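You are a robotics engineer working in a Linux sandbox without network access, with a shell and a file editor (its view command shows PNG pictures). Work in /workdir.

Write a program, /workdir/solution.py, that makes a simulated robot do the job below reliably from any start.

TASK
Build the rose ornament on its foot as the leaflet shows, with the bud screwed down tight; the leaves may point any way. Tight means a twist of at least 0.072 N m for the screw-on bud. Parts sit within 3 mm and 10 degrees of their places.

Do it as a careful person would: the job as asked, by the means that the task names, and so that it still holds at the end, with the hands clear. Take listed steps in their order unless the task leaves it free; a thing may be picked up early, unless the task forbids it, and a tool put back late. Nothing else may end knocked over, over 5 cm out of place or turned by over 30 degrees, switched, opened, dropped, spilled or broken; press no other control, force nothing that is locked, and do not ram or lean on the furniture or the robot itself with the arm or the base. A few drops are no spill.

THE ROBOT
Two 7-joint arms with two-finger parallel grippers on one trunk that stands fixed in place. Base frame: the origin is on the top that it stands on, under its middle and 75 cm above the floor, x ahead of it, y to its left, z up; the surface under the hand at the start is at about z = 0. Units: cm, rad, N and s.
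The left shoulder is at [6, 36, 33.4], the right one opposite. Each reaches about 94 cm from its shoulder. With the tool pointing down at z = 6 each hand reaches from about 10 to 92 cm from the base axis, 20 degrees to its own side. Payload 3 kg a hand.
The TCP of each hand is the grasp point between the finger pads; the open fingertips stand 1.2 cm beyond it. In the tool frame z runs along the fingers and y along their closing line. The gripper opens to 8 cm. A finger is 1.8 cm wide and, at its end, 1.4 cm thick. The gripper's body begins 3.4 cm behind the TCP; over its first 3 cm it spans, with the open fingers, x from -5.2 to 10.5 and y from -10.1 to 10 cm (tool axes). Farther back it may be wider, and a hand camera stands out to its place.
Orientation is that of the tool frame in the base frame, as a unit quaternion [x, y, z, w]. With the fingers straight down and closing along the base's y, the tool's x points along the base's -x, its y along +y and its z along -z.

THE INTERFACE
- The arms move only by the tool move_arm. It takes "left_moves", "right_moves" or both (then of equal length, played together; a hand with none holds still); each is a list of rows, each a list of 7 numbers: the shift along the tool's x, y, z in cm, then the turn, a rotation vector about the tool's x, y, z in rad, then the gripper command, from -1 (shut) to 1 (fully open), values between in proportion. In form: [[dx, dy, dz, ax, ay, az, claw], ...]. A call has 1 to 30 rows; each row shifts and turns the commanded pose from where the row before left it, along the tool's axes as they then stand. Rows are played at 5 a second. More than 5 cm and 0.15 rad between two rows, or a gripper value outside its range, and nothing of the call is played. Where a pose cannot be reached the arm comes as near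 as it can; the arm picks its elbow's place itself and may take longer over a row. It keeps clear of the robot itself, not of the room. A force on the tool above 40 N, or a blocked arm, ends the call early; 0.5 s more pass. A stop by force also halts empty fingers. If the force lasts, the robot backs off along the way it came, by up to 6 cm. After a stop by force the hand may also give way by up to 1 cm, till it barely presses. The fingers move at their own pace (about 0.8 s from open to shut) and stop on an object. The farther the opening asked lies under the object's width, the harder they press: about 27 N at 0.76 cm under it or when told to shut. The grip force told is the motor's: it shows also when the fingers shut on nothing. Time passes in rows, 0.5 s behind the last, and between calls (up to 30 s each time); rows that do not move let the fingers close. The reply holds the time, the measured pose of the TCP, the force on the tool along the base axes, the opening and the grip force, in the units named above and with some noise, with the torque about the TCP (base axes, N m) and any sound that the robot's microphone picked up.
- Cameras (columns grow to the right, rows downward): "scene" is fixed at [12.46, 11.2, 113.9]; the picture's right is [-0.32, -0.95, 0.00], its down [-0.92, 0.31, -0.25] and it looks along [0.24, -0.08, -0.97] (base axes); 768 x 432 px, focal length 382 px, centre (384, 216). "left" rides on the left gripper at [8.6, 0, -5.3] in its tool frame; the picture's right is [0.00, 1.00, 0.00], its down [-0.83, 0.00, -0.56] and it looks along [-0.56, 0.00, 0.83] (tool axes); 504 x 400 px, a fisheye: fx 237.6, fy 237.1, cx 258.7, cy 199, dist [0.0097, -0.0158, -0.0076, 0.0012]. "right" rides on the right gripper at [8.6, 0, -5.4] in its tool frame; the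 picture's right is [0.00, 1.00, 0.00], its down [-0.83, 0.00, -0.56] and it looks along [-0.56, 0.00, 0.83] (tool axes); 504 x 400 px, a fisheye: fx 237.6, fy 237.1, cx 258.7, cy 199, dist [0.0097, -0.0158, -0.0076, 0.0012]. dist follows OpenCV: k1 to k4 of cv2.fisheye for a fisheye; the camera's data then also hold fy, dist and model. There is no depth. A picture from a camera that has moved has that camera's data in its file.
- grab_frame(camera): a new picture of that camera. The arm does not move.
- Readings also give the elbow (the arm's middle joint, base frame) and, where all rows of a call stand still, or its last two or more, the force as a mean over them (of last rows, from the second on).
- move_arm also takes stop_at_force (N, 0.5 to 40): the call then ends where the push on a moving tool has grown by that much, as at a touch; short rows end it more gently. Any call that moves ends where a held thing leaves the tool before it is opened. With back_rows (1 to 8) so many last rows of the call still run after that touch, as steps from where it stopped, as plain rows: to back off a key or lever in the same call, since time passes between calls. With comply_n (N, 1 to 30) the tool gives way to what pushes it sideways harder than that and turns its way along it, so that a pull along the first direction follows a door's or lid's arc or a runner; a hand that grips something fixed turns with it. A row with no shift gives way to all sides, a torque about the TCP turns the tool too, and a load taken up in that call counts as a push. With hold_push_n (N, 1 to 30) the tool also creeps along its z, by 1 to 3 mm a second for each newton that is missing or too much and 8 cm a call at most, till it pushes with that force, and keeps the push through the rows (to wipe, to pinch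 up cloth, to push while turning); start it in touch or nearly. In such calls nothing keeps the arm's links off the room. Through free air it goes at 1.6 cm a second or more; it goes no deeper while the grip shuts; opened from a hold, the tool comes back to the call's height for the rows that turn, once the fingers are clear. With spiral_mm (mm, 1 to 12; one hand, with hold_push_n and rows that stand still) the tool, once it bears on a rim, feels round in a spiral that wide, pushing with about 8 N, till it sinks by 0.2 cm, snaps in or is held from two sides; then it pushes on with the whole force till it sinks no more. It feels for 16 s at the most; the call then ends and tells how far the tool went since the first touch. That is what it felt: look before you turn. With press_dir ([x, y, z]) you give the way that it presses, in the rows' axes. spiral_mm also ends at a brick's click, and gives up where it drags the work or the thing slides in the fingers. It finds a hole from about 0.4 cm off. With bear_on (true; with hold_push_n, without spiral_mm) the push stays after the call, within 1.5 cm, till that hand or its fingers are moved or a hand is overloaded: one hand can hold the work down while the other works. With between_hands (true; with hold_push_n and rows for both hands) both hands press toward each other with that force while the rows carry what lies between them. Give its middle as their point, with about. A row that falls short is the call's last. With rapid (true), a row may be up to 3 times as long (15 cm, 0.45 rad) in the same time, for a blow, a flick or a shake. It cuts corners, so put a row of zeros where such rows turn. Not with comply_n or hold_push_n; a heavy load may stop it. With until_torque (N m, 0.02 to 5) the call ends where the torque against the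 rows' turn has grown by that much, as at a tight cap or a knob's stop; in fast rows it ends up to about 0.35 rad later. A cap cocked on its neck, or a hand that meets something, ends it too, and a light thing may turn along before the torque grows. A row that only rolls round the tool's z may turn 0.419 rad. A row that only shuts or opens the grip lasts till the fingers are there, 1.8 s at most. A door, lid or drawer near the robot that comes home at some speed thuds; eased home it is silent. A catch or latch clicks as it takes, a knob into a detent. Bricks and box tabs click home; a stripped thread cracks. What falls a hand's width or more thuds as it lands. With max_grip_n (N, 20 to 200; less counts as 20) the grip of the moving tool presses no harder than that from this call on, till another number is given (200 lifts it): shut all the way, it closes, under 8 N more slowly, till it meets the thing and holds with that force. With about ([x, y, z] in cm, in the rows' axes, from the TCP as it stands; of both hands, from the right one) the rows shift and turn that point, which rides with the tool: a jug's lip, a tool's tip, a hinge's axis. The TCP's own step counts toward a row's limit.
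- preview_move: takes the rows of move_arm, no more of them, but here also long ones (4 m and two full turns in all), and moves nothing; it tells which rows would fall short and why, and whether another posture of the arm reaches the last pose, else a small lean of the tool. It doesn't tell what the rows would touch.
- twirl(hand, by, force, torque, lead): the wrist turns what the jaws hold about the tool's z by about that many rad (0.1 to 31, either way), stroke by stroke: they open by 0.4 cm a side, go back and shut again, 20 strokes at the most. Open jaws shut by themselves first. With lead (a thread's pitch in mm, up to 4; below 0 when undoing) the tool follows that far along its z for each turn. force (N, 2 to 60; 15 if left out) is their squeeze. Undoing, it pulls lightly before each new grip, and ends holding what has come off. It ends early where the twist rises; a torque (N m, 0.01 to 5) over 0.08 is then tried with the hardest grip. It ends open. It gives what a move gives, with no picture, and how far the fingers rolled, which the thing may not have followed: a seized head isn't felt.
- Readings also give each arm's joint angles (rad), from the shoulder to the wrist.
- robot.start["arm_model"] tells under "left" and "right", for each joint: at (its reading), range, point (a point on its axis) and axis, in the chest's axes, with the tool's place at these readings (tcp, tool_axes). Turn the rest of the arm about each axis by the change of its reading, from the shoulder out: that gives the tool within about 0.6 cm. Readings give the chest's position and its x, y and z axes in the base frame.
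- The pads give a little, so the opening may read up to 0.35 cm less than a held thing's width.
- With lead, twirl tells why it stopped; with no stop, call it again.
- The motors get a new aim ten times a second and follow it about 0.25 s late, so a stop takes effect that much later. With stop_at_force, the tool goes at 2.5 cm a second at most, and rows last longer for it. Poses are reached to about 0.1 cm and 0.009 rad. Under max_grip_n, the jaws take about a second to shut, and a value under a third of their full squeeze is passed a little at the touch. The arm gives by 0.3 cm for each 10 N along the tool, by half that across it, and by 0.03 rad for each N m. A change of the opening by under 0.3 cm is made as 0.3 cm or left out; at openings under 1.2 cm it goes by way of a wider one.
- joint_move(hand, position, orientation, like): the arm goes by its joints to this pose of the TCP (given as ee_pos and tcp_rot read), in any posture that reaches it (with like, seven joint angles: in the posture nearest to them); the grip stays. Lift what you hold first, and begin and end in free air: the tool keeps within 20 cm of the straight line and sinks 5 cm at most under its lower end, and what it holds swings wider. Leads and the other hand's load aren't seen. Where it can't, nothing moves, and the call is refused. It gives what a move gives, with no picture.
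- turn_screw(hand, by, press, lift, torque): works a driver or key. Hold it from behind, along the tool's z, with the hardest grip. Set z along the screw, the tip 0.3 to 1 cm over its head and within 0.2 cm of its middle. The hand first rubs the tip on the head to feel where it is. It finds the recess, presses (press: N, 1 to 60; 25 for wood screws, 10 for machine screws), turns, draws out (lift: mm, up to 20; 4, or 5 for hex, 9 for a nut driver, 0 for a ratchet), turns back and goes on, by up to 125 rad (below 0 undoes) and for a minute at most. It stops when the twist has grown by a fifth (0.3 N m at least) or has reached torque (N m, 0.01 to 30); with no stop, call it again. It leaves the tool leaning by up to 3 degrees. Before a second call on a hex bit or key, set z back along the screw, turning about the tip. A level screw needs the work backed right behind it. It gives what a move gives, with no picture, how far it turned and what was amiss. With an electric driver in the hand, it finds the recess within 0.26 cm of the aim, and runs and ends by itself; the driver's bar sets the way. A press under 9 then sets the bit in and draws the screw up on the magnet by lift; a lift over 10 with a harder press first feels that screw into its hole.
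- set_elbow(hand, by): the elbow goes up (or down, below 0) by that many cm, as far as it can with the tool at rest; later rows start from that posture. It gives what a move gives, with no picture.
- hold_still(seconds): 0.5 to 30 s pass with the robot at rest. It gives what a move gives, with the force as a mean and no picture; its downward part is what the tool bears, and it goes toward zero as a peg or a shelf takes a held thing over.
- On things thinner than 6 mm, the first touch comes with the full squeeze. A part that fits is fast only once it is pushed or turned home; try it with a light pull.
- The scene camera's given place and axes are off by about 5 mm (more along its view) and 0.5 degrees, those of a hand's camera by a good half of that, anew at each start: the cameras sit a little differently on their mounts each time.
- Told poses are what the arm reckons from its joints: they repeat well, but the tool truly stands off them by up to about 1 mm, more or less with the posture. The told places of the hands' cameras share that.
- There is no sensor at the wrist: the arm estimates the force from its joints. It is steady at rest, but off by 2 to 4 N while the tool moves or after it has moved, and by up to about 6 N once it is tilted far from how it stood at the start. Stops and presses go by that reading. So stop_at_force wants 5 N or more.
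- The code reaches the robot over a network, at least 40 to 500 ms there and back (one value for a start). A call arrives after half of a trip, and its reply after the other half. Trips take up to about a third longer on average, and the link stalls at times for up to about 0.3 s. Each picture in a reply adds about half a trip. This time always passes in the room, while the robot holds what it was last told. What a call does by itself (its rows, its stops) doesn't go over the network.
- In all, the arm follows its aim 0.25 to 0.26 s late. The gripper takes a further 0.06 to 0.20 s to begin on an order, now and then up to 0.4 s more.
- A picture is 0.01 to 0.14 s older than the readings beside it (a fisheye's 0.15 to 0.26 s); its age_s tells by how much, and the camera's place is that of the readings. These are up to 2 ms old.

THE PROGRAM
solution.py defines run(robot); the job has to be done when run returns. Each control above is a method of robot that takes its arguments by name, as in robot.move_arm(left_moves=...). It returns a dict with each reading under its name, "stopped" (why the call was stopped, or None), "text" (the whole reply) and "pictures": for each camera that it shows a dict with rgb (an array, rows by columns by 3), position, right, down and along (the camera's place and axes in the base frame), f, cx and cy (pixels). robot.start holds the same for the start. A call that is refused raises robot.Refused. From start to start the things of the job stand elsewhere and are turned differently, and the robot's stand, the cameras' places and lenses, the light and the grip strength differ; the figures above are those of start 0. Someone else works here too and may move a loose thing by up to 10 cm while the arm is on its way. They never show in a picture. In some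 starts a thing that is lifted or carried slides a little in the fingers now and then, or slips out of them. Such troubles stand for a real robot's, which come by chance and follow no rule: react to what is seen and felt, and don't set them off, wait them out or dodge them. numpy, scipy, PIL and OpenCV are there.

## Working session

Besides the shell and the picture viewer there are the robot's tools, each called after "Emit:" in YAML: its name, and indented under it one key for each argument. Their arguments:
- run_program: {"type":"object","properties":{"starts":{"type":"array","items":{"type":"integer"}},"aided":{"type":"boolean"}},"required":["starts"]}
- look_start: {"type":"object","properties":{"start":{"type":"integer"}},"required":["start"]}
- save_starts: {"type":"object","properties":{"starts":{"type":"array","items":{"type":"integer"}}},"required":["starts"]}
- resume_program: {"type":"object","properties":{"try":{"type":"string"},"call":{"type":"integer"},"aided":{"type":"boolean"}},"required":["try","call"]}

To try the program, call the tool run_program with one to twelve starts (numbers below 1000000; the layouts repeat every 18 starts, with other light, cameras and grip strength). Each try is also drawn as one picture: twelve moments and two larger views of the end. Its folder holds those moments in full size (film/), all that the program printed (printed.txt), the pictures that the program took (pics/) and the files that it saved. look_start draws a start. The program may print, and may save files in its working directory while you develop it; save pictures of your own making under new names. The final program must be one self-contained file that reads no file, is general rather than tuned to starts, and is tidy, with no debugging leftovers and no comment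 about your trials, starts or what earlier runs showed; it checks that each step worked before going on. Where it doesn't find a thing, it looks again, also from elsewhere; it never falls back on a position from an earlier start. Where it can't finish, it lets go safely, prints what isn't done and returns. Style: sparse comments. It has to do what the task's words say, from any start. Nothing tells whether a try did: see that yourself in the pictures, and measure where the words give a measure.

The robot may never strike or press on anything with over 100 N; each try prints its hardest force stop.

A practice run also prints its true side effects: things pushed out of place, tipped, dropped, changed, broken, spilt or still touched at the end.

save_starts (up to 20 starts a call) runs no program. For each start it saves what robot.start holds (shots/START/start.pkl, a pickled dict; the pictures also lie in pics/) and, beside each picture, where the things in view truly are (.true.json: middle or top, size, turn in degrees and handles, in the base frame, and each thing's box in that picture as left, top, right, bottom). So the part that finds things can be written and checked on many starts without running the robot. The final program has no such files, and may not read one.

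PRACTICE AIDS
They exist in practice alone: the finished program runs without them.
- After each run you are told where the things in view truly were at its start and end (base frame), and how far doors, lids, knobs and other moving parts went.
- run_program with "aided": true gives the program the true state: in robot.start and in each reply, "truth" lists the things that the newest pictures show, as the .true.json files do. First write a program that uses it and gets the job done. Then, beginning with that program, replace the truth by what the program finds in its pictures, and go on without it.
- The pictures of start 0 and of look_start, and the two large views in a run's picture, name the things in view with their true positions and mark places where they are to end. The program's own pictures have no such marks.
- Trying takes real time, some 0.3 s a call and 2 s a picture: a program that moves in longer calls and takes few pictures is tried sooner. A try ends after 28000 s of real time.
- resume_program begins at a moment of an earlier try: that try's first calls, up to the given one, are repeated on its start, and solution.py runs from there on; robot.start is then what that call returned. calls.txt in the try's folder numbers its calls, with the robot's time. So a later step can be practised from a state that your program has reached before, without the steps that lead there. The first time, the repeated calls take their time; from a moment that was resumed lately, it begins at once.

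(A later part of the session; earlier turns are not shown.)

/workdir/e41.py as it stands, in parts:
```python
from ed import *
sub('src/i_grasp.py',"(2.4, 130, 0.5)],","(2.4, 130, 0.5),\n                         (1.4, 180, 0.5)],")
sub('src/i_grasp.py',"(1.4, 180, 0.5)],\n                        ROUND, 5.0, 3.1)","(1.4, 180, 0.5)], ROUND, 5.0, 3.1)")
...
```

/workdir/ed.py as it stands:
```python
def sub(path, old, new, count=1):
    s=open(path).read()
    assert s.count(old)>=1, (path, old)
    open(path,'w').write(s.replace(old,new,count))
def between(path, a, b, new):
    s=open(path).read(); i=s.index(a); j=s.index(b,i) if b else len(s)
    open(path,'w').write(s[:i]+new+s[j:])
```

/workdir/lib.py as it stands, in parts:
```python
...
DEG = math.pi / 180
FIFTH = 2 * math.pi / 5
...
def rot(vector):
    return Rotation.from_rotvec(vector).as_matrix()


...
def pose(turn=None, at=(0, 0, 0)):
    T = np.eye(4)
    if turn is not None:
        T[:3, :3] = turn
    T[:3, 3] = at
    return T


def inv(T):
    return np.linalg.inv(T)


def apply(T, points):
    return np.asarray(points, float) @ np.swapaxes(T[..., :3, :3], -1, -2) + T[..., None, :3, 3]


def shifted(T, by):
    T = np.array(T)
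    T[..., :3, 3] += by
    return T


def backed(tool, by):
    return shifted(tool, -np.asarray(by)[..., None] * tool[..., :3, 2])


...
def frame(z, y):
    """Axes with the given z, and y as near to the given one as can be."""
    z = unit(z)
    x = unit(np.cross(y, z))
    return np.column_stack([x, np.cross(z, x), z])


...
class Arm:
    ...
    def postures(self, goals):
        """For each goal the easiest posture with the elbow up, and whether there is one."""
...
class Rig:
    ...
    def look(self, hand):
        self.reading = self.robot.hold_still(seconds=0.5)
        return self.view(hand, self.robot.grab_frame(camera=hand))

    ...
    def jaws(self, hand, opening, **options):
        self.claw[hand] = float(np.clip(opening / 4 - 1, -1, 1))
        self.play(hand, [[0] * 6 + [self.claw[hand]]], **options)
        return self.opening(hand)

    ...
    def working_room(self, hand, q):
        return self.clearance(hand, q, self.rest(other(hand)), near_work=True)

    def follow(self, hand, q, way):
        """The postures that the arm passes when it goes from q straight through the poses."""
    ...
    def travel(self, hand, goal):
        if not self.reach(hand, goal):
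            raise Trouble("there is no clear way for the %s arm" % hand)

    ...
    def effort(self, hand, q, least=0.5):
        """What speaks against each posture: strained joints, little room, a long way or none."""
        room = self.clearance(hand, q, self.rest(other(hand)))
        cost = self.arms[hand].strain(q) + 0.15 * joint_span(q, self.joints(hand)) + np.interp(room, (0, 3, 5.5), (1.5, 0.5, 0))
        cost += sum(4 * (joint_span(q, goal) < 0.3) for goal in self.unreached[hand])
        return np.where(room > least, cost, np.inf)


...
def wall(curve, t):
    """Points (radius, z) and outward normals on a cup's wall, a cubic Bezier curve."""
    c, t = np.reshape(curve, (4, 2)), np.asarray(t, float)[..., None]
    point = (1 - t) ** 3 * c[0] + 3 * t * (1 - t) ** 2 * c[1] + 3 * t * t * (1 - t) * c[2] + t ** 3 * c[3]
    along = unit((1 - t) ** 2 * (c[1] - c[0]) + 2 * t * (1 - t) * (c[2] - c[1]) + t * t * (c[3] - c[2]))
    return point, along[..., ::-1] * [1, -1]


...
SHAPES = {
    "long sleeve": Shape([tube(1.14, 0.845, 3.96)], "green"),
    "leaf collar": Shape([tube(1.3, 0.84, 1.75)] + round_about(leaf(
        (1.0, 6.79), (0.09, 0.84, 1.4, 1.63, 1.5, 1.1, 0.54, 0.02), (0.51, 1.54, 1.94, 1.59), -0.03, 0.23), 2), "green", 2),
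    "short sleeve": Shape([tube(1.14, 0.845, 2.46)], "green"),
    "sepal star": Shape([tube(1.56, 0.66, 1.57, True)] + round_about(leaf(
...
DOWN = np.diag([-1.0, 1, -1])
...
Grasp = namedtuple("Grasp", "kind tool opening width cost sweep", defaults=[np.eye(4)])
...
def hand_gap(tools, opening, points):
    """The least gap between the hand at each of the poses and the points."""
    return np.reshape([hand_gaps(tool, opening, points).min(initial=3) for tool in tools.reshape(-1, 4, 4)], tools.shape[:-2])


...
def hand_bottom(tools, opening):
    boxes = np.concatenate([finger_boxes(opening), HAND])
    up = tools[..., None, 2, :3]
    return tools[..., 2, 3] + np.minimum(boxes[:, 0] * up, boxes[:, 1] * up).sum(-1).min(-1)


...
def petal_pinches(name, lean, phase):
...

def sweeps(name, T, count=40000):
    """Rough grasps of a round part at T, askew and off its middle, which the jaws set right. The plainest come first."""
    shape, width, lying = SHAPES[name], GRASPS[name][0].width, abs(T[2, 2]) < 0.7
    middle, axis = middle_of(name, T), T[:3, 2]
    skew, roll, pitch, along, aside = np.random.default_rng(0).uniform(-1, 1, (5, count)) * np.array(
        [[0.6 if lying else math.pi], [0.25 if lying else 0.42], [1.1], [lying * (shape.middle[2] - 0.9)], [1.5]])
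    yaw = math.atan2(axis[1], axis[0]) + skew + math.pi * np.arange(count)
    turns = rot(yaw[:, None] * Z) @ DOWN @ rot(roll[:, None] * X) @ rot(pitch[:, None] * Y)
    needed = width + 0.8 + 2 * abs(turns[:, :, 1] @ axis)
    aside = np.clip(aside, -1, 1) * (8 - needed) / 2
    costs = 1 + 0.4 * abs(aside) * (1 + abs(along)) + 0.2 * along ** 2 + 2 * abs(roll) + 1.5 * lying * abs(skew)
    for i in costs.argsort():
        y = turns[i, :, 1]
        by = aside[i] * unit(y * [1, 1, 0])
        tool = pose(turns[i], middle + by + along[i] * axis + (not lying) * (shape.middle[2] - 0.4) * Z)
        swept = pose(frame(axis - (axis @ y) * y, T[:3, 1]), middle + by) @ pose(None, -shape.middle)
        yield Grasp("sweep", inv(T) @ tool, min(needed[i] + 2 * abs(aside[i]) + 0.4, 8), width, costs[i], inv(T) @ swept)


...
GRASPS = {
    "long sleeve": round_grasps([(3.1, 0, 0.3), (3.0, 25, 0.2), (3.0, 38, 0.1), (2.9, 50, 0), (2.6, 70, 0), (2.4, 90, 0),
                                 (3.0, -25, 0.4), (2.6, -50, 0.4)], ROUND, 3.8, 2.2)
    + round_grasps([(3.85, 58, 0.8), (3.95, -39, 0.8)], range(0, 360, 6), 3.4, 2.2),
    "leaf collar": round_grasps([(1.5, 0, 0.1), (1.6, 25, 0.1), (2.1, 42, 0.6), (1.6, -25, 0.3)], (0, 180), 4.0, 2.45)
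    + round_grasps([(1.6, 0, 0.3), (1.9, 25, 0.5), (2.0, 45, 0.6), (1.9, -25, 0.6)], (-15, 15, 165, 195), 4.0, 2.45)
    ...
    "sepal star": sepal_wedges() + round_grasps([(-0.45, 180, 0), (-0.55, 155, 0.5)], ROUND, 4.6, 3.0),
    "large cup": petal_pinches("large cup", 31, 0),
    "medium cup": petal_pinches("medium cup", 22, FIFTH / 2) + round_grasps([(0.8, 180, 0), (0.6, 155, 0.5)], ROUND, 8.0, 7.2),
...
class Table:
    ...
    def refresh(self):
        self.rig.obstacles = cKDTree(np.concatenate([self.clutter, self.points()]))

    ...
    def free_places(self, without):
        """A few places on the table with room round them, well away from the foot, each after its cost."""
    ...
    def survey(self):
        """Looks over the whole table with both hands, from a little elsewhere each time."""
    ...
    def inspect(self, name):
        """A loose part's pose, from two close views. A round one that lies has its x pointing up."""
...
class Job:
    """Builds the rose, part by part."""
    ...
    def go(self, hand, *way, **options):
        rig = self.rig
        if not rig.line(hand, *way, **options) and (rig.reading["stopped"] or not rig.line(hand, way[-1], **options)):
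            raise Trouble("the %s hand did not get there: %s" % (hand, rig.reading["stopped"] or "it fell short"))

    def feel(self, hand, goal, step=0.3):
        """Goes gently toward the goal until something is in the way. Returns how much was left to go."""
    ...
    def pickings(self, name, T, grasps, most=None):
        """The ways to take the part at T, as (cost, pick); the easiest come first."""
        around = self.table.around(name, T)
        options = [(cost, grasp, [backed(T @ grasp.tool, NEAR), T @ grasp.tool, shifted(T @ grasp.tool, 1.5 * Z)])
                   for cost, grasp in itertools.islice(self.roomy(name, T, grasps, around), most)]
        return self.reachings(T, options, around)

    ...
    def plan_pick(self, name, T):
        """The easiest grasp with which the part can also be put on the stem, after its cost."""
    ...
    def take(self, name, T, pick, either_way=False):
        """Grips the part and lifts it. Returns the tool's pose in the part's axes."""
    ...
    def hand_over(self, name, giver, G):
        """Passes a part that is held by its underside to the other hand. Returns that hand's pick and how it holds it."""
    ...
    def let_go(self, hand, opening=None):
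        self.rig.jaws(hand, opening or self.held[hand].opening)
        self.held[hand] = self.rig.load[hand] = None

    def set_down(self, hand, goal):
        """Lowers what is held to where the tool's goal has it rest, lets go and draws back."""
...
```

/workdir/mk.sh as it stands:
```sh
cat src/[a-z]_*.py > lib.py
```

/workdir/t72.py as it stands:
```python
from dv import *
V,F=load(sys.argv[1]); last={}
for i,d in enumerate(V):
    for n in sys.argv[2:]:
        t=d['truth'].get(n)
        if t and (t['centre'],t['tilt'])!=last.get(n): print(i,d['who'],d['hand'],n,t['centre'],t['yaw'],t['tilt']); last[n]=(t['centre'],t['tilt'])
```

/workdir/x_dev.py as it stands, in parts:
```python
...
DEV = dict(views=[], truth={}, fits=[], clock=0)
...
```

```bash
cd /workdir; cat > e43.py <<'EOF'
from ed import *
p='src/i_grasp.py'
sub(p,'def sweeps(','''def bore_pinches():
    """Grasps from below on a cup too wide for the jaws: a fingertip's corner in its bore, the other finger on its wall."""
    grasps, slope, opening = [], 24 * DEG, 5.0
    for side, k in itertools.product((1, -1), range(5)):
        turn = rot(-slope * Y) @ frame(Z, side * X) @ rot(42 * DEG * Y)
        tool = pose(turn, (0.3, 0, 0.42) - turn @ (-0.9, -side * opening / 2, 1.2))
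        grasps.append(Grasp(("bore", side), pose(rot((k + 0.5) * FIFTH * Z)) @ tool, opening, 4.1, 0))
    return grasps


def sweeps(''')
sub(p,'''petal_pinches("large cup", 31, 0),''','''petal_pinches("large cup", 31, 0) + bore_pinches(),''')
EOF
python3 e43.py; ./mk.sh; cat > t74.py <<'EOF'
from lib import *
np.set_printoptions(precision=2, suppress=True, linewidth=200)
sh=SHAPES['large cup']; T=pose(rot(math.pi*X),(0,0,4.55))
for g in GRASPS['large cup'][-10::5]:
    W=T@g.tool; print(W[:3,:3].T, W[:3,3], hand_bottom(W,g.opening))
    L=apply(inv(g.tool),sh.cloud); m=(abs(L[:,0])<0.9)&(L[:,2]<1.2)
    print(' y range in the pads shadow',L[m,1].min(),L[m,1].max(), 'gap',hand_gap(g.tool,g.opening,sh.cloud))
    s=g.kind[1]; i=np.argmax(np.where(m,s*L[:,1],-9)); print(' outer contact',L[i],sh.cloud[i])
EOF
python3 t74.py
```

```text
[[ 0.66  0.44  0.61]
 [ 0.74 -0.54 -0.41]
 [ 0.15  0.72 -0.68]] [ 2.5  -1.98  4.48] 1.448937079917406
 y range in the pads shadow -2.337385298051961 2.427434480698257 gap 0.03619293
 outer contact [-0.85  2.43  1.16] [3.91 2.83 2.37]
[[-0.22 -0.76  0.61]
 [-0.74  0.54  0.41]
 [-0.64 -0.36 -0.68]] [ 2.66 -1.77  4.48] 1.4489370799174055
 y range in the pads shadow -2.427434480698256 2.442329677240797 gap 0.026177831
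 outer contact [-0.87 -2.43  1.15] [3.91 2.83 2.37]
```

```bash
cd /workdir; python3 - <<'EOF'
from ed import *
p='src/i_grasp.py'
sub(p,"[], 24 * DEG, 5.0","[], 21 * DEG, 5.6"); sub(p,"(0.3, 0, 0.42)","(0.36, 0, 0.4)"); sub(p,"opening, 4.1, 0))","opening, 4.55, 0))")
EOF
./mk.sh; python3 t74.py
cat > x_flip.py <<'EOF'

FLIP = ['large cup', 'leaf collar', 'small cup']
_step = Job.step
def _pass(job, name, hand, G, want):
    all_, pp = GRASPS[name], Job.plan_place
    GRASPS[name] = [g for g in all_ if want(g)]; Job.plan_place = lambda *a: (0,)
    try: return job.hand_over(name, hand, G)
    finally: GRASPS[name] = all_; Job.plan_place = pp
def _flip(job, name):
    t, rig = job.table, job.rig
    T = t.inspect(name); p = job.plan_pick(name, T)[1] if name != 'leaf collar' else job.pickings(name, T, [g for g in GRASPS[name] if g.kind == (2.1, 42)])[0][1]
    G = job.take(name, T, p)
    if name == 'small cup': p, G = _pass(job, name, p.hand, G, lambda g: g.kind[1] == 180)
    best = (np.inf,)
    turns = Rotation.random(4000, random_state=1).as_matrix(); turns = turns[turns[:, 2, 2] < (-0.99 if name == 'small cup' else -0.5)]
    for c, place in t.free_places(name):
        U = np.array([pose(R, place - R @ SHAPES[name].middle) for R in turns]); U[:, 2, 3] += 0.2 - apply(U, SHAPES[name].points)[..., 2].min(1)
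        up = np.maximum(0, 0.5 - hand_bottom(U @ G, 3)); tools = shifted(U @ G, up[:, None] * Z)
        q, f = rig.arms[p.hand].postures(shifted(tools, 6 * Z)); passed, good = rig.follow(p.hand, q, [tools])
        cost = np.where(f & good & (rig.working_room(p.hand, passed[:, -1]) > 0), rig.effort(p.hand, q) + c + up + 10 * turns[:, 2, 2], np.inf); i = cost.argmin()
        best = min(best, (cost[i], q[i], tools[i], up[i], turns[i, 2, 2]), key=first)
    print('lay', best[0], best[3:])
    rig.travel(p.hand, best[1]); job.feel(p.hand, best[2]); job.let_go(p.hand, 8 if name == 'small cup' else 5)
    job.go(p.hand, backed(rig.tool(p.hand), 4), step=0.7); job.go(p.hand, shifted(rig.tool(p.hand), 10 * Z))
def step(self, name):
    while FLIP:
        n = FLIP.pop(0); print('FLIP', n); _flip(self, n); self.table.survey()
        if not FLIP: print('FLIPPED call', DEV['calls'])
    return _step(self, name)
Job.step = step
EOF
cat lib.py x_dev.py x_flip.py > solution.py; python3 -c "import solution"
```

```text
[[ 0.63  0.46  0.62]
 [ 0.76 -0.55 -0.36]
 [ 0.18  0.7  -0.69]] [ 2.76 -2.17  4.54] 1.6235059557106863
 y range in the pads shadow -2.65860514973619 2.0883245537511606 gap 0.08892501
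 outer contact [-0.8   2.09  1.18] [4.04 2.86 2.08]
[[-0.24 -0.74  0.62]
 [-0.76  0.55  0.36]
 [-0.61 -0.38 -0.69]] [ 2.92 -1.95  4.54] 1.6235059557106863
 y range in the pads shadow -2.0883245537511597 2.65860514973619 gap 0.080067806
 outer contact [-0.89 -2.09  1.1 ] [4.04 2.86 2.08]
```

Emit:
run_program:
  starts: [36]
  aided: true

```text
start 36: the program ran to its end; ended at 1652 s after 730 calls; force stops 0; side effects: none; picture: runs/036_start36/film.png
truly, at the start (base frame, cm): ornament foot middle [21.7, -1.9, 8.7], turned 71.0 degrees; leaf collar middle [35.8, -14.5, 1.9], turned 8.0 degrees; short stem sleeve middle [31.1, -22.7, 2.2], turned -177.0 degrees; sepal star middle [22.1, 13.6, 1.7], turned -12.0 degrees; large petal cup middle [35.8, 38.7, 3.2], turned -127.0 degrees; medium petal cup middle [35.7, -36.6, 3.1], turned -112.0 degrees; small petal cup middle [33.4, 17.1, 2.9], turned -123.0 degrees; screw-on bud middle [21.5, -15.1, 2.5], turned 1.0 degrees; glue nozzle middle [48.0, -34.5, 16.9], turned to 120.0 degrees (shut 0.0, open 120.0); glue bottle collar middle [48.0, -34.5, 15.0], turned -128.0 degrees; glue bottle middle [48.0, -34.5, 7.8], turned -128.0 degrees; bird house ornament middle [50.9, -60.7, 13.8], turned -144.0 degrees; leaflet middle [66.8, 18.0, 13.3], turned -90.0 degrees; oval sign middle [50.0, -59.5, 9.1], turned -144.0 degrees; thirty second key middle [20.7, -55.9, 9.9], slid to -0.0 (shut 0.0, open 0.2); orange middle [64.7, -52.6, 10.6], turned -41.0 degrees
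truly, at the end (base frame, cm): ornament foot middle [13.1, -4.8, 8.7], turned 72.0 degrees; long stem sleeve middle [13.1, -4.8, 4.8], turned -67.0 degrees; leaf collar middle [13.0, -4.8, 7.8], turned -92.0 degrees; short stem sleeve middle [13.0, -4.8, 9.8], turned 177.0 degrees; sepal star middle [13.1, -5.1, 11.9], turned -2.0 degrees; large petal cup middle [13.1, -4.5, 15.0], turned 0.0 degrees; medium petal cup middle [13.1, -4.7, 16.1], turned 144.0 degrees; small petal cup middle [13.1, -4.7, 17.1], turned -72.0 degrees; screw-on bud middle [13.1, -4.8, 19.4], turned -42.0 degrees
truly, parts that move: glue nozzle turns from 0 (shut) to 120 (open) degrees: 120 at the start, 120 to 120 on the way, 120 at the end; thirty second key slides from 0 (shut) to 2 (open) mm: -0 at the start, -0 to -0 on the way, -0 at the end; sixty second key slides from 0 (shut) to 2 (open) mm: -0 at the start, -0 to -0 on the way, -0 at the end
```

```bash
cd /workdir; cat > lv.sh <<'EOF'
# compact view of one log: ./lv.sh 036_start36 [from] [count]
grep -av "on_stem\|measure_foot\|find_foot\|foot_shift\|hold_still\|grab_frame" runs/$1/log.txt | grep -av "joint_move.* w[0-9.]*  \[\]" | awk '/best_rest<inspect/{ if (match($0,/\] [01]\.[0-9][0-9] moved/) && substr($0,RSTART+2,4)+0<0.6) next; k=$3 $4 $5 $6; if (k==last) next; last=k } {print}' | cut -c1-${4:-175} | tail -n +${2:-1} | head -${3:-200}
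EOF
chmod +x lv.sh; ./lv.sh 036_start36 | grep -av "move_arm play<line.* w[0-9.]*  \[\]"; python3 t72.py 036_start36 foot
```

```text
recover []  t=2 call 2 cpu 1
survey []  t=2 call 2 cpu 1
Trouble: the foot is not where it was seen
recover []  t=0 call 43 cpu 17
survey []  t=0 call 43 cpu 17
FLIP large cup
   fit#7 best_rest<inspect large cup v[22, 23] 0.81 moved 0.39/23.5 err [ 0.02  0.03 -0.01] tilt 0/0 dyaw 0
take large cup: left kind (1, 0) sweep 0.0/0.00 lift [ 0.    0.   20.54] q [-0.65 -0.68 -0.01  2.83  0.53  1.25 -0.59]
   fit#10 confirm<grip large cup v[24] 0.71 moved 0.02/0.3 err [-0.    0.03 -0.01] tilt 0/0 dyaw -0
  call 109 move_arm play<jaws<grip<take [33.86 44.44  5.37] F[-0.5, 0.0, -0.4] M[0.05, 0.0, 0.17] w0.44  []
lay -1.0803660612678812 (np.float64(0.8481417535657467), np.float64(-0.505287617333359))
  call 118 move_arm play<line<feel<step [39.57 25.84 11.27] F[0.4, -1.4, 3.2] M[-0.3, 0.13, 0.28] w0.44 stopped in row 21 (left hand): the force on the tool changed by as much
  call 119 move_arm play<line<feel<step [39.59 25.8  11.2 ] F[-0.6, -1.3, 2.3] M[-0.13, 0.18, 0.13] w0.44 stopped in row 2 (left hand): the force on the tool changed by as muc
survey []  t=219 call 122 cpu 39
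FLIP leaf collar
   fit#15 best_rest<inspect leaf collar v[36, 37] 0.91 moved 0.30/0.2 err [-0.03 -0.03 -0.01] tilt 0/0
take leaf collar: right kind (2.1, 42) sweep 0.0/0.00 lift [ 0.    0.   20.54] q [0.47 0.04 0.   2.2  0.23 1.6  0.27]
   fit#17 confirm<grip leaf collar v[38] 0.90 moved 0.04/0.1 err [-0.07 -0.02 -0.01] tilt 0/0
  call 184 move_arm play<jaws<grip<take [ 35.76 -14.5    2.98] F[4.0, -0.4, 2.7] M[0.16, 0.12, -0.02] w2.45  []
lay 2.1294034037030665 (np.float64(5.693268674899686), np.float64(-0.5766947312662157))
survey []  t=357 call 194 cpu 60
FLIP small cup
   fit#22 best_rest<inspect small cup v[48, 49] 0.89 moved 0.38/24.4 err [-0.07  0.03 -0.02] tilt 0/0 dyaw 0
take small cup: right kind (-1, 0) sweep 0.0/0.00 lift [ 0.    0.   10.17] q [1.07 0.17 0.   2.35 0.11 0.42 1.27]
   fit#31 confirm<grip small cup v[50] 0.83 moved 0.03/0.2 err [-0.04  0.02 -0.02] tilt 0/0 dyaw 0
  call 256 move_arm play<jaws<grip<take [32.8  13.4   5.02] F[2.7, -1.4, 2.0] M[0.23, 0.2, 0.16] w0.44  []
plan_handover ['small cup', 'right']  t=0 call 260 cpu 76
  -> q [0.9  0.   0.   2.53 2.44 0.9  1.18] taker (1.2, 180) [-0.39 -0.05 -0.    2.81  1.24  1.7  -0.35]
  call 269 move_arm play<jaws<grip<hand_over [36.12 26.32 24.5 ] F[1.4, 2.6, 0.8] M[-0.13, -0.22, 0.06] w7.17  []
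   fit#32 confirm<grip small cup v[53] 0.75 moved 0.13/0.1 err [ 0.05 -0.08  0.04] tilt 90/90 dyaw 18
  call 275 move_arm play<jaws<grip<hand_over [36.56 14.2  24.44] F[1.5, 3.8, 1.6] M[0.02, -0.08, -0.25] w5.37  []
  call 276 move_arm play<jaws<let_go<hand_over [34.66 11.29 26.46] F[3.3, 0.9, 2.0] M[-0.19, -0.03, 0.58] w1.73  []
lay -7.3782964594867995 (np.float64(0.0), np.float64(-0.9946583205439103))
survey []  t=549 call 289 cpu 88
FLIPPED call 333
   fit#38 best_rest<inspect bud v[65, 66] 0.76 moved 0.47/8.1 err [ 0.05 -0.05 -0.19] tilt 89/89
shift ['bud']  t=0 call 343 cpu 107
plan_shift ['bud']  t=0 call 343 cpu 107
  -> left ends rest [32.47 41.11  1.62] axis [-0.15 -0.99 -0.  ]
take bud: left kind ends sweep 0.0/0.00 lift [0.   0.   8.75] q [1.15 0.36 0.   2.07 0.45 0.99 0.69]
   fit#39 confirm<grip bud v[67] 0.78 moved 0.03/0.1 err [ 0.06 -0.08 -0.19] tilt 89/89
  call 351 move_arm play<jaws<grip<take [ 21.77 -15.24   2.75] F[-1.6, -0.1, 1.1] M[0.13, -0.2, 0.07] w6.19  []
  call 362 move_arm play<line<feel<set_down [32.22 38.02  2.78] F[-1.8, 0.0, -0.1] M[0.02, -0.11, 0.01] w6.19 stopped in row 9 (left hand): the force on the tool changed by as
  call 363 move_arm play<line<feel<set_down [32.2  38.02  2.78] F[-2.2, 0.0, 0.3] M[-0.07, -0.05, -0.06] w6.19 stopped in row 2 (left hand): the force on the tool changed by a
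add ['long sleeve']  t=706 call 365 cpu 129
   fit#40 best_rest<inspect long sleeve v[70, 71] 0.89 moved 0.33/3.5 err [ 0.01 -0.1   0.13] tilt 1/0
take long sleeve: left kind (2.9, 50) sweep 0.0/0.00 lift [0.   0.   9.95] q [ 0.65 -0.1  -0.    2.73  0.03  1.38  0.  ]
   fit#41 confirm<grip long sleeve v[72] 0.90 moved 0.07/0.0 err [ 0.05 -0.04  0.13] tilt 1/0
  call 383 move_arm play<jaws<grip<take [20.06 24.64  3.95] F[-0.6, 0.9, 1.7] M[-0.11, -0.13, -0.09] w2.24  []
thread ['left', 'long sleeve']  t=750 call 391 cpu 136
add ['leaf collar']  t=0 call 399 cpu 137
   fit#45 best_rest<inspect leaf collar v[76, 77] 0.86 moved 0.34/0.3 err [ 0.03 -0.01  0.01] tilt 180/180
take leaf collar: left kind (0.1, 155) sweep 0.0/0.00 lift [0.   0.   9.01] q [ 1.19  0.57 -0.18  1.97 -0.08  0.2   0.34]
   fit#48 confirm<grip leaf collar v[78] 0.88 moved 0.10/0.0 err [-0.05  0.05 -0.  ] tilt 180/180
  call 418 move_arm play<jaws<grip<take [ 43.97 -23.47   1.83] F[-1.7, 0.8, -0.1] M[0.0, -0.15, 0.13] w2.55  []
plan_handover ['leaf collar', 'left']  t=0 call 422 cpu 140
  -> q [-0.18 -0.18 -0.    2.78  0.91  1.48 -2.82] taker (1, 1, 50) [ 1.12 -0.14 -0.01  2.45  1.47  0.39 -3.2 ]
  call 432 move_arm play<jaws<grip<hand_over [30.73 12.43 31.3 ] F[4.0, -1.4, 1.1] M[0.04, 0.11, 0.39] w2.21  []
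   fit#49 confirm<grip leaf collar v[81] 0.64 moved 0.17/0.1 err [ 0.1  -0.1   0.01] tilt 138/138
  call 438 move_arm play<jaws<grip<hand_over [30.32 21.45 23.77] F[5.1, -2.9, 3.8] M[0.38, 0.07, 0.52] w0.68  []
  call 439 move_arm play<jaws<let_go<hand_over [33.06 24.99 21.99] F[1.5, 3.1, 0.8] M[-0.18, -0.03, 0.01] w4.05  []
thread ['right', 'leaf collar']  t=873 call 450 cpu 154
  call 452 move_arm play<line<feel<thread [14.14 -0.37 14.24] F[7.0, 1.7, 2.3] M[0.29, -0.45, -0.19] w0.65 stopped in row 24 (right hand): the force on the tool changed by as 
add ['short sleeve']  t=0 call 459 cpu 155
   fit#58 best_rest<inspect short sleeve v[85, 86] 0.86 moved 0.51/9.9 err [ 0.    0.05 -0.07] tilt 0/0
take short sleeve: right kind (2.0, 38) sweep 0.0/0.00 lift [ 0.   0.  10.1] q [ 0.6  -0.01  0.    2.58 -0.16  1.23 -0.14]
   fit#63 confirm<grip short sleeve v[87] 0.89 moved 0.10/0.0 err [-0.08  0.01 -0.07] tilt 0/0
  call 481 move_arm play<jaws<grip<take [ 30.98 -22.76   2.8 ] F[2.9, 0.2, 2.3] M[0.04, 0.05, -0.02] w2.24  []
thread ['right', 'short sleeve']  t=949 call 489 cpu 162
add ['sepal star']  t=0 call 498 cpu 162
   fit#67 best_rest<inspect sepal star v[91, 92] 0.85 moved 0.33/0.5 err [-0.05 -0.02 -0.02] tilt 0/0 dyaw 0
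take sepal star: right kind (-1, 0) sweep 0.0/0.00 lift [ 8.99 -0.36 10.1 ] q [ 1.1   0.28  0.    2.17 -0.    0.68 -1.21]
   fit#69 confirm<grip sepal star v[93] 0.87 moved 0.04/0.1 err [-0.02 -0.04 -0.02] tilt 0/0 dyaw 0
  call 514 move_arm play<jaws<grip<take [22.54 14.3   2.46] F[-0.4, -0.9, 3.4] M[0.1, -0.21, 0.19] w6.43  []
thread ['right', 'sepal star']  t=1014 call 523 cpu 166
add ['large cup']  t=0 call 530 cpu 166
   fit#73 best_rest<inspect large cup v[97, 98] 0.87 moved 0.22/22.9 err [-0.02 -0.05  0.  ] tilt 0/0 dyaw -1
take large cup: right kind (-1, 18) sweep 0.0/0.00 lift [ 0.  0. 11.] q [ 1.1   0.58 -0.01  1.77 -0.91  0.42 -2.86]
   fit#79 confirm<grip large cup v[99] 0.79 moved 0.11/0.2 err [-0.03  0.04 -0.02] tilt 0/0 dyaw -0
  call 548 move_arm play<jaws<grip<take [41.63 30.04  4.66] F[1.1, -1.4, 0.3] M[0.07, 0.04, 0.28] w0.37  []
thread ['right', 'large cup']  t=1083 call 559 cpu 171
add ['medium cup']  t=0 call 566 cpu 172
   fit#83 best_rest<inspect medium cup v[103, 104] 0.90 moved 0.37/23.3 err [-0.01 -0.07  0.01] tilt 1/0 dyaw 0
take medium cup: left kind (1, 0) sweep 0.0/0.00 lift [ 0.   0.  10.1] q [1.13 0.6  0.01 1.71 0.36 0.53 0.78]
   fit#92 confirm<grip medium cup v[105] 0.91 moved 0.04/0.1 err [-0.04 -0.05  0.02] tilt 0/0 dyaw 0
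  call 586 move_arm play<jaws<grip<take [ 36.06 -32.31   5.22] F[-0.7, 1.4, -0.7] M[-0.12, -0.08, 0.03] w0.44  []
thread ['left', 'medium cup']  t=1150 call 595 cpu 175
add ['small cup']  t=0 call 602 cpu 176
   fit#96 best_rest<inspect small cup v[109, 110] 0.80 moved 0.40/23.1 err [-0.04  0.14  0.05] tilt 180/180 dyaw 36
take small cup: left kind (1.2, 180) sweep 0.0/0.00 lift [0.   0.   6.91] q [ 0.98  0.27  0.    2.29  0.    0.58 -2.92]
   fit#105 confirm<grip small cup v[111] 0.75 moved 0.08/0.1 err [-0.03  0.06  0.04] tilt 180/180 dyaw 36
  call 616 move_arm play<jaws<grip<take [35.7  -8.27  2.77] F[-2.4, 0.2, -0.9] M[0.05, -0.27, 0.06] w5.2  []
plan_handover ['small cup', 'left']  t=0 call 620 cpu 183
  -> q [-0.16  0.08 -0.    2.85  1.55  1.76 -1.28] taker (-1, 0) [ 0.77 -0.21  0.    2.67  2.05  0.88  0.99]
  call 629 move_arm play<jaws<grip<hand_over [34.31  4.   28.62] F[2.7, -2.4, 1.3] M[-0.01, -0.18, 0.52] w1.67  []
   fit#106 confirm<grip small cup v[114] 0.66 moved 0.10/4.8 err [ 0.07  0.   -0.  ] tilt 79/79 dyaw 20
  call 635 move_arm play<jaws<grip<hand_over [34.35 15.62 25.33] F[5.3, -3.3, 3.2] M[-0.19, 0.2, 0.35] w0.44  []
  call 636 move_arm play<jaws<let_go<hand_over [36.6  18.57 23.6 ] F[1.7, 3.4, 3.0] M[0.23, -0.23, -0.16] w7.17  []
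thread ['right', 'small cup']  t=1251 call 648 cpu 194
add ['bud']  t=0 call 658 cpu 196
   fit#112 best_rest<inspect bud v[119, 120] 0.82 moved 1.76/2.7 err [-0.06 -0.   -0.05] tilt 89/89
take bud: right kind (4.6, -45) sweep 0.0/0.00 lift [0.   0.   8.59] q [ 0.8   0.8   0.33  1.8  -0.65 -0.17 -2.96]
   fit#113 confirm<grip bud v[121] 0.81 moved 0.08/0.0 err [-0.05 -0.08 -0.06] tilt 89/89
  call 683 move_arm play<jaws<grip<take [33.66 36.06  2.66] F[3.7, -1.5, 0.4] M[-0.06, 0.18, 0.44] w3.03  []
thread ['right', 'bud']  t=1324 call 692 cpu 199
  call 694 move_arm play<line<feel<thread [13.23 -4.56 22.29] F[0.4, -0.3, 4.1] M[0.17, -0.3, 0.0] w3.03 stopped in row 4 (right hand): the force on the tool changed by as muc
  call 695 move_arm play<line<feel<thread [13.23 -4.56 22.25] F[1.6, 0.2, 3.1] M[0.04, -0.19, 0.12] w3.03 stopped in row 3 (right hand): the force on the tool changed by as mu
  call 700 move_arm play<line<feel<thread [13.18 -4.62 21.83] F[1.7, -1.8, 1.7] M[0.15, -0.25, 0.05] w3.03 stopped in row 5 (right hand): the force on the tool changed by as m
  call 701 move_arm play<line<feel<thread [13.17 -4.58 21.84] F[3.6, -2.3, 3.0] M[0.19, -0.1, -0.02] w3.03 stopped in row 1 (right hand): the force on the tool changed by as m
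screw []  t=0 call 706 cpu 200
  call 713 twirl screw<step<step<run [12.99 -4.76 21.68] F[3.3, -0.7, 0.5] M[-0.01, 0.32, 0.09] w4.76  ['fingers rolled: 11.03']
  call 714 twirl screw<step<step<run [13.03 -4.77 21.51] F[3.4, -0.8, 1.8] M[-0.06, 0.27, 0.12] w4.76  ['fingers rolled: 11.345']
  call 715 twirl screw<step<step<run [13.04 -4.75 21.35] F[1.8, -0.9, -0.1] M[-0.04, 0.14, -0.01] w4.76  ['fingers rolled: 5.201']
  call 716 twirl screw<step<step<run [13.02 -4.73 21.12] F[2.3, -0.7, -2.0] M[-0.08, 0.23, 0.08] w4.76  ['fingers rolled: 9.442']
  call 717 twirl screw<step<step<run [13.01 -4.78 21.08] F[-0.4, -2.1, 0.4] M[0.11, -0.08, 0.11] w4.76 the twist at the wrist rose to the torque asked for ['fingers rolled: 0.
  call 721 move_arm play<jaws<tighten<screw [12.97 -4.66 21.41] F[0.8, -0.3, -0.9] M[0.03, 0.12, -0.08] w2.99  []
  call 723 move_arm play<tighten<screw<step [12.98 -4.67 21.4 ] F[0.9, -3.9, 2.6] M[0.17, -0.03, -0.03] w2.99 stopped in row 4 (right hand): the torque grew by the amount aske
The rose is built and its bud is tight.
END t=1652 cpu 202 {'foot': ([13.1, -4.8, 8.7], 72.0, 0, 0.0), 'leaf collar': ([13.0, -4.8, 7.8], -92.0, 0, 6.8), 'short sleeve': ([13.0, -4.8, 9.8], 177.0, 0, 8.6), 'sepal st
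0 survey<run<run left foot [21.7, -1.9, 8.7] 71.0 0
8 glance<measure_foot<survey right foot [13.0, -4.7, 8.7] 72.0 0
127 glance<on_stem<screw right foot [13.1, -4.8, 8.7] 72.0 0
```

```bash
cd /workdir; cat > x_flip.py <<'EOF'

FLIP = ['large cup']
_step = Job.step
def _pass(job, name, hand, G, want):
    all_, pp = GRASPS[name], Job.plan_place
    GRASPS[name] = [g for g in all_ if want(g)]; Job.plan_place = lambda *a: (0,)
    try: return job.hand_over(name, hand, G)
    finally: GRASPS[name] = all_; Job.plan_place = pp
def _flip(job, name):
    t, rig = job.table, job.rig
    T = t.inspect(name); p = job.plan_pick(name, T)[1]
    G = job.take(name, T, p)
    p, G = _pass(job, name, p.hand, G, lambda g: g.kind[0] == 'bore')
    best = (np.inf,)
    turns = rot(np.arange(0, 6.2, 0.2)[:, None] * Z) @ DOWN
    for c, place in t.free_places(name):
        U = np.array([pose(R, place - R @ SHAPES[name].middle) for R in turns]); U[:, 2, 3] += 0.1 - apply(U, SHAPES[name].points)[..., 2].min(1)
        up = np.maximum(0, 0.5 - hand_bottom(U @ G, 3)); tools = shifted(U @ G, up[:, None] * Z)
        q, f = rig.arms[p.hand].postures(shifted(tools, 6 * Z)); passed, good = rig.follow(p.hand, q, [tools])
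        cost = np.where(f & good & (rig.working_room(p.hand, passed[:, -1]) > 0), rig.effort(p.hand, q) + c + up + 10 * turns[:, 2, 2], np.inf); i = cost.argmin()
        best = min(best, (cost[i], q[i], tools[i], up[i], turns[i, 2, 2]), key=first)
    print('lay', best[0], best[3:])
    rig.travel(p.hand, best[1]); job.feel(p.hand, best[2]); job.let_go(p.hand)
    job.go(p.hand, shifted(rig.tool(p.hand), 10 * Z))
def step(self, name):
    t = self.table
    while FLIP:
        for i in range(4):
            n = 'sepal star'; T = t.inspect(n); p = self.plan_pick(n, T)[1]; G = self.take(n, T, p)
            if i < 2: self.held[p.hand] = self.held[p.hand]._replace(name='x')
            t.loose[n] = [(0, self.set_down(p.hand, self.held[p.hand].origin) @ inv(G))]; t.refresh()
            self.rig.look(p.hand); print('SEPAL', i, DEV['truth'][n])
            if DEV['truth'][n]['centre'][2] > 3:
                self.rig.jaws(p.hand, 0); self.go(p.hand, shifted(T @ G, 0.0 * Z), step=1); self.rig.jaws(p.hand, 8); self.go(p.hand, shifted(T @ G, -0.3 * Z), shifted(T @ G, 12 * Z)); self.rig.look(p.hand); print('  then', DEV['truth'][n])
        n = FLIP.pop(0); print('FLIP', n); _flip(self, n); self.table.survey()
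        if not FLIP: print('FLIPPED call', DEV['calls'])
    if name == 'medium cup': raise RuntimeError('enough')
    return _step(self, name)
Job.step = step
EOF
cat lib.py x_dev.py x_flip.py > solution.py; python3 -c "import solution"
```

```text
(no output)
```

Emit:
run_program:
  starts: [0]
  aided: true

```text
start 0: the program ran to its end; ended at 561 s after 326 calls; force stops 0; side effects: none; picture: runs/037_start0/film.png
truly, at the start (base frame, cm): ornament foot middle [21.7, -1.9, 8.7], turned 71.0 degrees; long stem sleeve middle [20.0, 24.7, 2.9], turned -90.0 degrees; leaf collar middle [35.8, -14.5, 1.9], turned 8.0 degrees; short stem sleeve middle [31.1, -22.7, 2.2], turned -177.0 degrees; sepal star middle [22.1, 13.6, 1.7], turned -12.0 degrees; large petal cup middle [35.8, 38.7, 3.2], turned -127.0 degrees; medium petal cup middle [35.7, -36.6, 3.1], turned -112.0 degrees; small petal cup middle [33.4, 17.1, 2.9], turned -123.0 degrees; screw-on bud middle [21.5, -15.1, 2.5], turned 1.0 degrees; glue nozzle middle [48.0, -34.5, 16.9], turned to 120.0 degrees (shut 0.0, open 120.0); glue bottle collar middle [48.0, -34.5, 15.0], turned -128.0 degrees; bird house ornament middle [50.9, -60.7, 13.8], turned -144.0 degrees; glue bottle middle [48.0, -34.5, 7.8], turned -128.0 degrees; oval sign middle [50.0, -59.5, 9.1], turned -144.0 degrees; orange middle [64.7, -52.6, 10.6], turned -41.0 degrees; orange middle [67.4, -59.1, 16.4], turned -90.0 degrees
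truly, at the end (base frame, cm): ornament foot middle [21.7, -1.9, 8.7], turned 71.0 degrees; long stem sleeve middle [20.0, 24.7, 2.9], turned -90.0 degrees; leaf collar middle [35.8, -14.5, 1.9], turned 8.0 degrees; short stem sleeve middle [31.1, -22.7, 2.2], turned -177.0 degrees; sepal star middle [36.5, -44.2, 1.4], turned 124.0 degrees; large petal cup middle [35.8, 38.7, 3.2], turned -127.0 degrees; medium petal cup middle [35.6, -36.5, 3.1], turned -118.0 degrees; small petal cup middle [33.4, 17.1, 2.9], turned -123.0 degrees; screw-on bud middle [21.5, -15.1, 2.5], turned 1.0 degrees; parts board middle [26.8, -27.7, 0.5], turned -93.0 degrees; glue bottle middle [48.0, -34.5, 7.8], turned -128.0 degrees; glue bottle collar middle [48.0, -34.5, 15.0], turned -128.0 degrees; glue nozzle middle [48.0, -34.5, 16.9], turned to 120.0 degrees (shut 0.0, open 120.0); nail lamp middle [24.9, -56.4, 5.0], turned -90.0 degrees; paper bud middle [52.0, -16.9, 0.4], its own corners [[50.4, -15.8, 0.5], [50.2, -17.2, 0.5], [53.5, -17.5, 0.2], [53.6, -17.1, 0.2]], 100% lying open; thirty second key middle [20.7, -55.9, 9.9], slid to -0.0 (shut 0.0, open 0.2)
truly, parts that move: glue nozzle turns from 0 (shut) to 120 (open) degrees: 120 at the start, 120 to 120 on the way, 120 at the end; thirty second key slides from 0 (shut) to 2 (open) mm: -0 at the start, -0 to -0 on the way, -0 at the end; sixty second key slides from 0 (shut) to 2 (open) mm: -0 at the start, -0 to -0 on the way, -0 at the end
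```

```bash
cd /workdir; ./lv.sh 037_start0 1 60 230| grep -av "move_arm play<line.* w[0-9.]*  \[\]\|best_rest"; python3 t72.py 037_start0 'sepal star'
```

```text
recover []  t=2 call 2 cpu 1
survey []  t=2 call 2 cpu 1
take sepal star: right kind (1, 0) sweep 0.0/0.00 lift [ 0.   0.  10.1] q [ 1.25  0.18  0.    2.33 -0.    0.63 -1.68]
   fit#5 confirm<grip sepal star v[13] 0.87 moved 0.02/0.2 err [ 0.08 -0.   -0.02] tilt 0/0 dyaw 0
  call 58 move_arm play<jaws<grip<take [22.19 13.4   2.52] F[-0.5, 1.5, -0.1] M[-0.21, -0.22, 0.11] w6.44  []
  call 64 move_arm play<line<feel<set_down [22.14 13.42  2.53] F[0.3, 0.5, 0.8] M[-0.13, -0.14, 0.21] w6.44 stopped in row 9 (right hand): the force on the tool changed by as much as was asked; the commanded pose now l []
SEPAL 0 {'name': 'sepal star', 'centre': [22.3, 14.5, 15.1], 'size': [7.6, 7.3, 1.6], 'yaw': -12.0, 'tilt': 0, 'foot_top_z': [14.3, 16.0]}
  then {'name': 'sepal star', 'centre': [22.2, 14.4, 13.8], 'size': [7.6, 7.3, 1.6], 'yaw': -12.0, 'tilt': 0, 'foot_top_z': [13.0, 14.6]}
Trouble: the sepal star is not where it was seen
recover []  t=0 call 80 cpu 23
survey []  t=0 call 80 cpu 23
survey []  t=0 call 125 cpu 37
survey []  t=0 call 164 cpu 50
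Trouble: the sepal star is not to be seen
recover []  t=0 call 202 cpu 60
survey []  t=0 call 202 cpu 60
survey []  t=0 call 242 cpu 75
survey []  t=0 call 277 cpu 87
Traceback (most recent call last):
  File "solution.py", line 2108, in run
    _run(Spy(robot))
    ~~~~^^^^^^^^^^^^
  File "solution.py", line 2016, in run
    Job(robot).run()
    ~~~~~~~~~~~~~~^^
  File "solution.py", line 1991, in run
    self.step(name)
    ~~~~~~~~~^^^^^^
  File "solution.py", line 2142, in step
    n = 'sepal star'; T = t.inspect(n); p = self.plan_pick(n, T)[1]; G = self.take(n, T, p)
                                                                         ~~~~~~~~~^^^^^^^^^
  File "solution.py", line 2095, in _t
    print('take %s: %s kind %s sweep %.1f/%.2f lift %s q %s' % (name, p.hand, p.grasp.kind, *gap(p.grasp.sweep, np.eye(4)), p.lift, p.posture)); return _take(self, name, T, p, **k)
                                                                      ^^^^^^
AttributeError: 'NoneType' object has no attribute 'hand'
END t=0 cpu 100 {'foot': ([21.7, -1.9, 8.7], 71.0, 0, 0.0), 'long sleeve': ([20.0, 24.7, 2.9], -90.0, 0, 0.9), 'leaf collar': ([35.8, -14.5, 1.9], 8.0, 0, 0.9), 'short sleeve': ([31.1, -22.7, 2.2], -177.0, 0, 0.9), 'sepal star': (
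0 survey<run<run left sepal star [22.1, 13.6, 1.7] -12.0 0
14 take<step<run right sepal star [22.1, 13.8, 13.3] -12.0 0
15 step<run<run right sepal star [22.3, 14.5, 15.1] -12.0 0
16 step<run<run right sepal star [22.2, 14.4, 13.8] -12.0 0
17 glance<inspect<step right sepal star [21.5, 16.6, 10.4] 80.0 4
18 glance<inspect<step right sepal star [24.1, 14.7, 15.3] -20.0 12
19 survey<run<run left sepal star [43.2, -36.2, 76.3] -105.0 37
21 survey<run<run left sepal star [43.2, -36.2, 76.2] -105.0 37
23 survey<run<run right sepal star [38.1, -15.0, 30.3] 171.0 41
24 survey<run<run right sepal star [28.0, -21.2, 33.0] 173.0 32
25 survey<run<run right sepal star [39.6, -43.0, 29.7] -170.0 43
26 survey<run<run right sepal star [31.2, -59.2, 34.1] -173.0 35
27 glance<measure_foot<survey right sepal star [23.6, -0.2, 21.2] 20.0 24
28 glance<measure_foot<survey right sepal star [20.5, -3.1, 21.6] 180.0 11
29 glance<measure_foot<survey right sepal star [22.9, -2.9, 21.6] -80.0 11
30 survey<inspect<step left sepal star [43.2, -36.6, 76.0] -127.0 39
33 survey<inspect<step right sepal star [42.9, -5.1, 30.2] 170.0 42
34 survey<inspect<step right sepal star [32.8, -11.3, 32.9] 172.0 33
35 survey<inspect<step right sepal star [36.0, -49.2, 34.0] -174.0 34
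36 glance<measure_foot<survey right sepal star [23.5, -0.1, 21.1] 19.0 24
37 glance<measure_foot<survey right sepal star [20.9, -3.3, 21.4] -161.0 12
38 glance<measure_foot<survey right sepal star [23.0, -2.4, 21.3] -61.0 12
39 survey<inspect<step left sepal star [43.5, -36.2, 76.0] -106.0 43
41 survey<inspect<step right sepal star [46.0, -15.8, 30.0] 170.0 44
42 survey<inspect<step right sepal star [35.9, -22.0, 32.7] 172.0 35
43 survey<inspect<step right sepal star [39.0, -59.9, 33.8] -174.0 34
44 glance<measure_foot<survey right sepal star [36.5, -44.2, 1.4] 124.0 21
```

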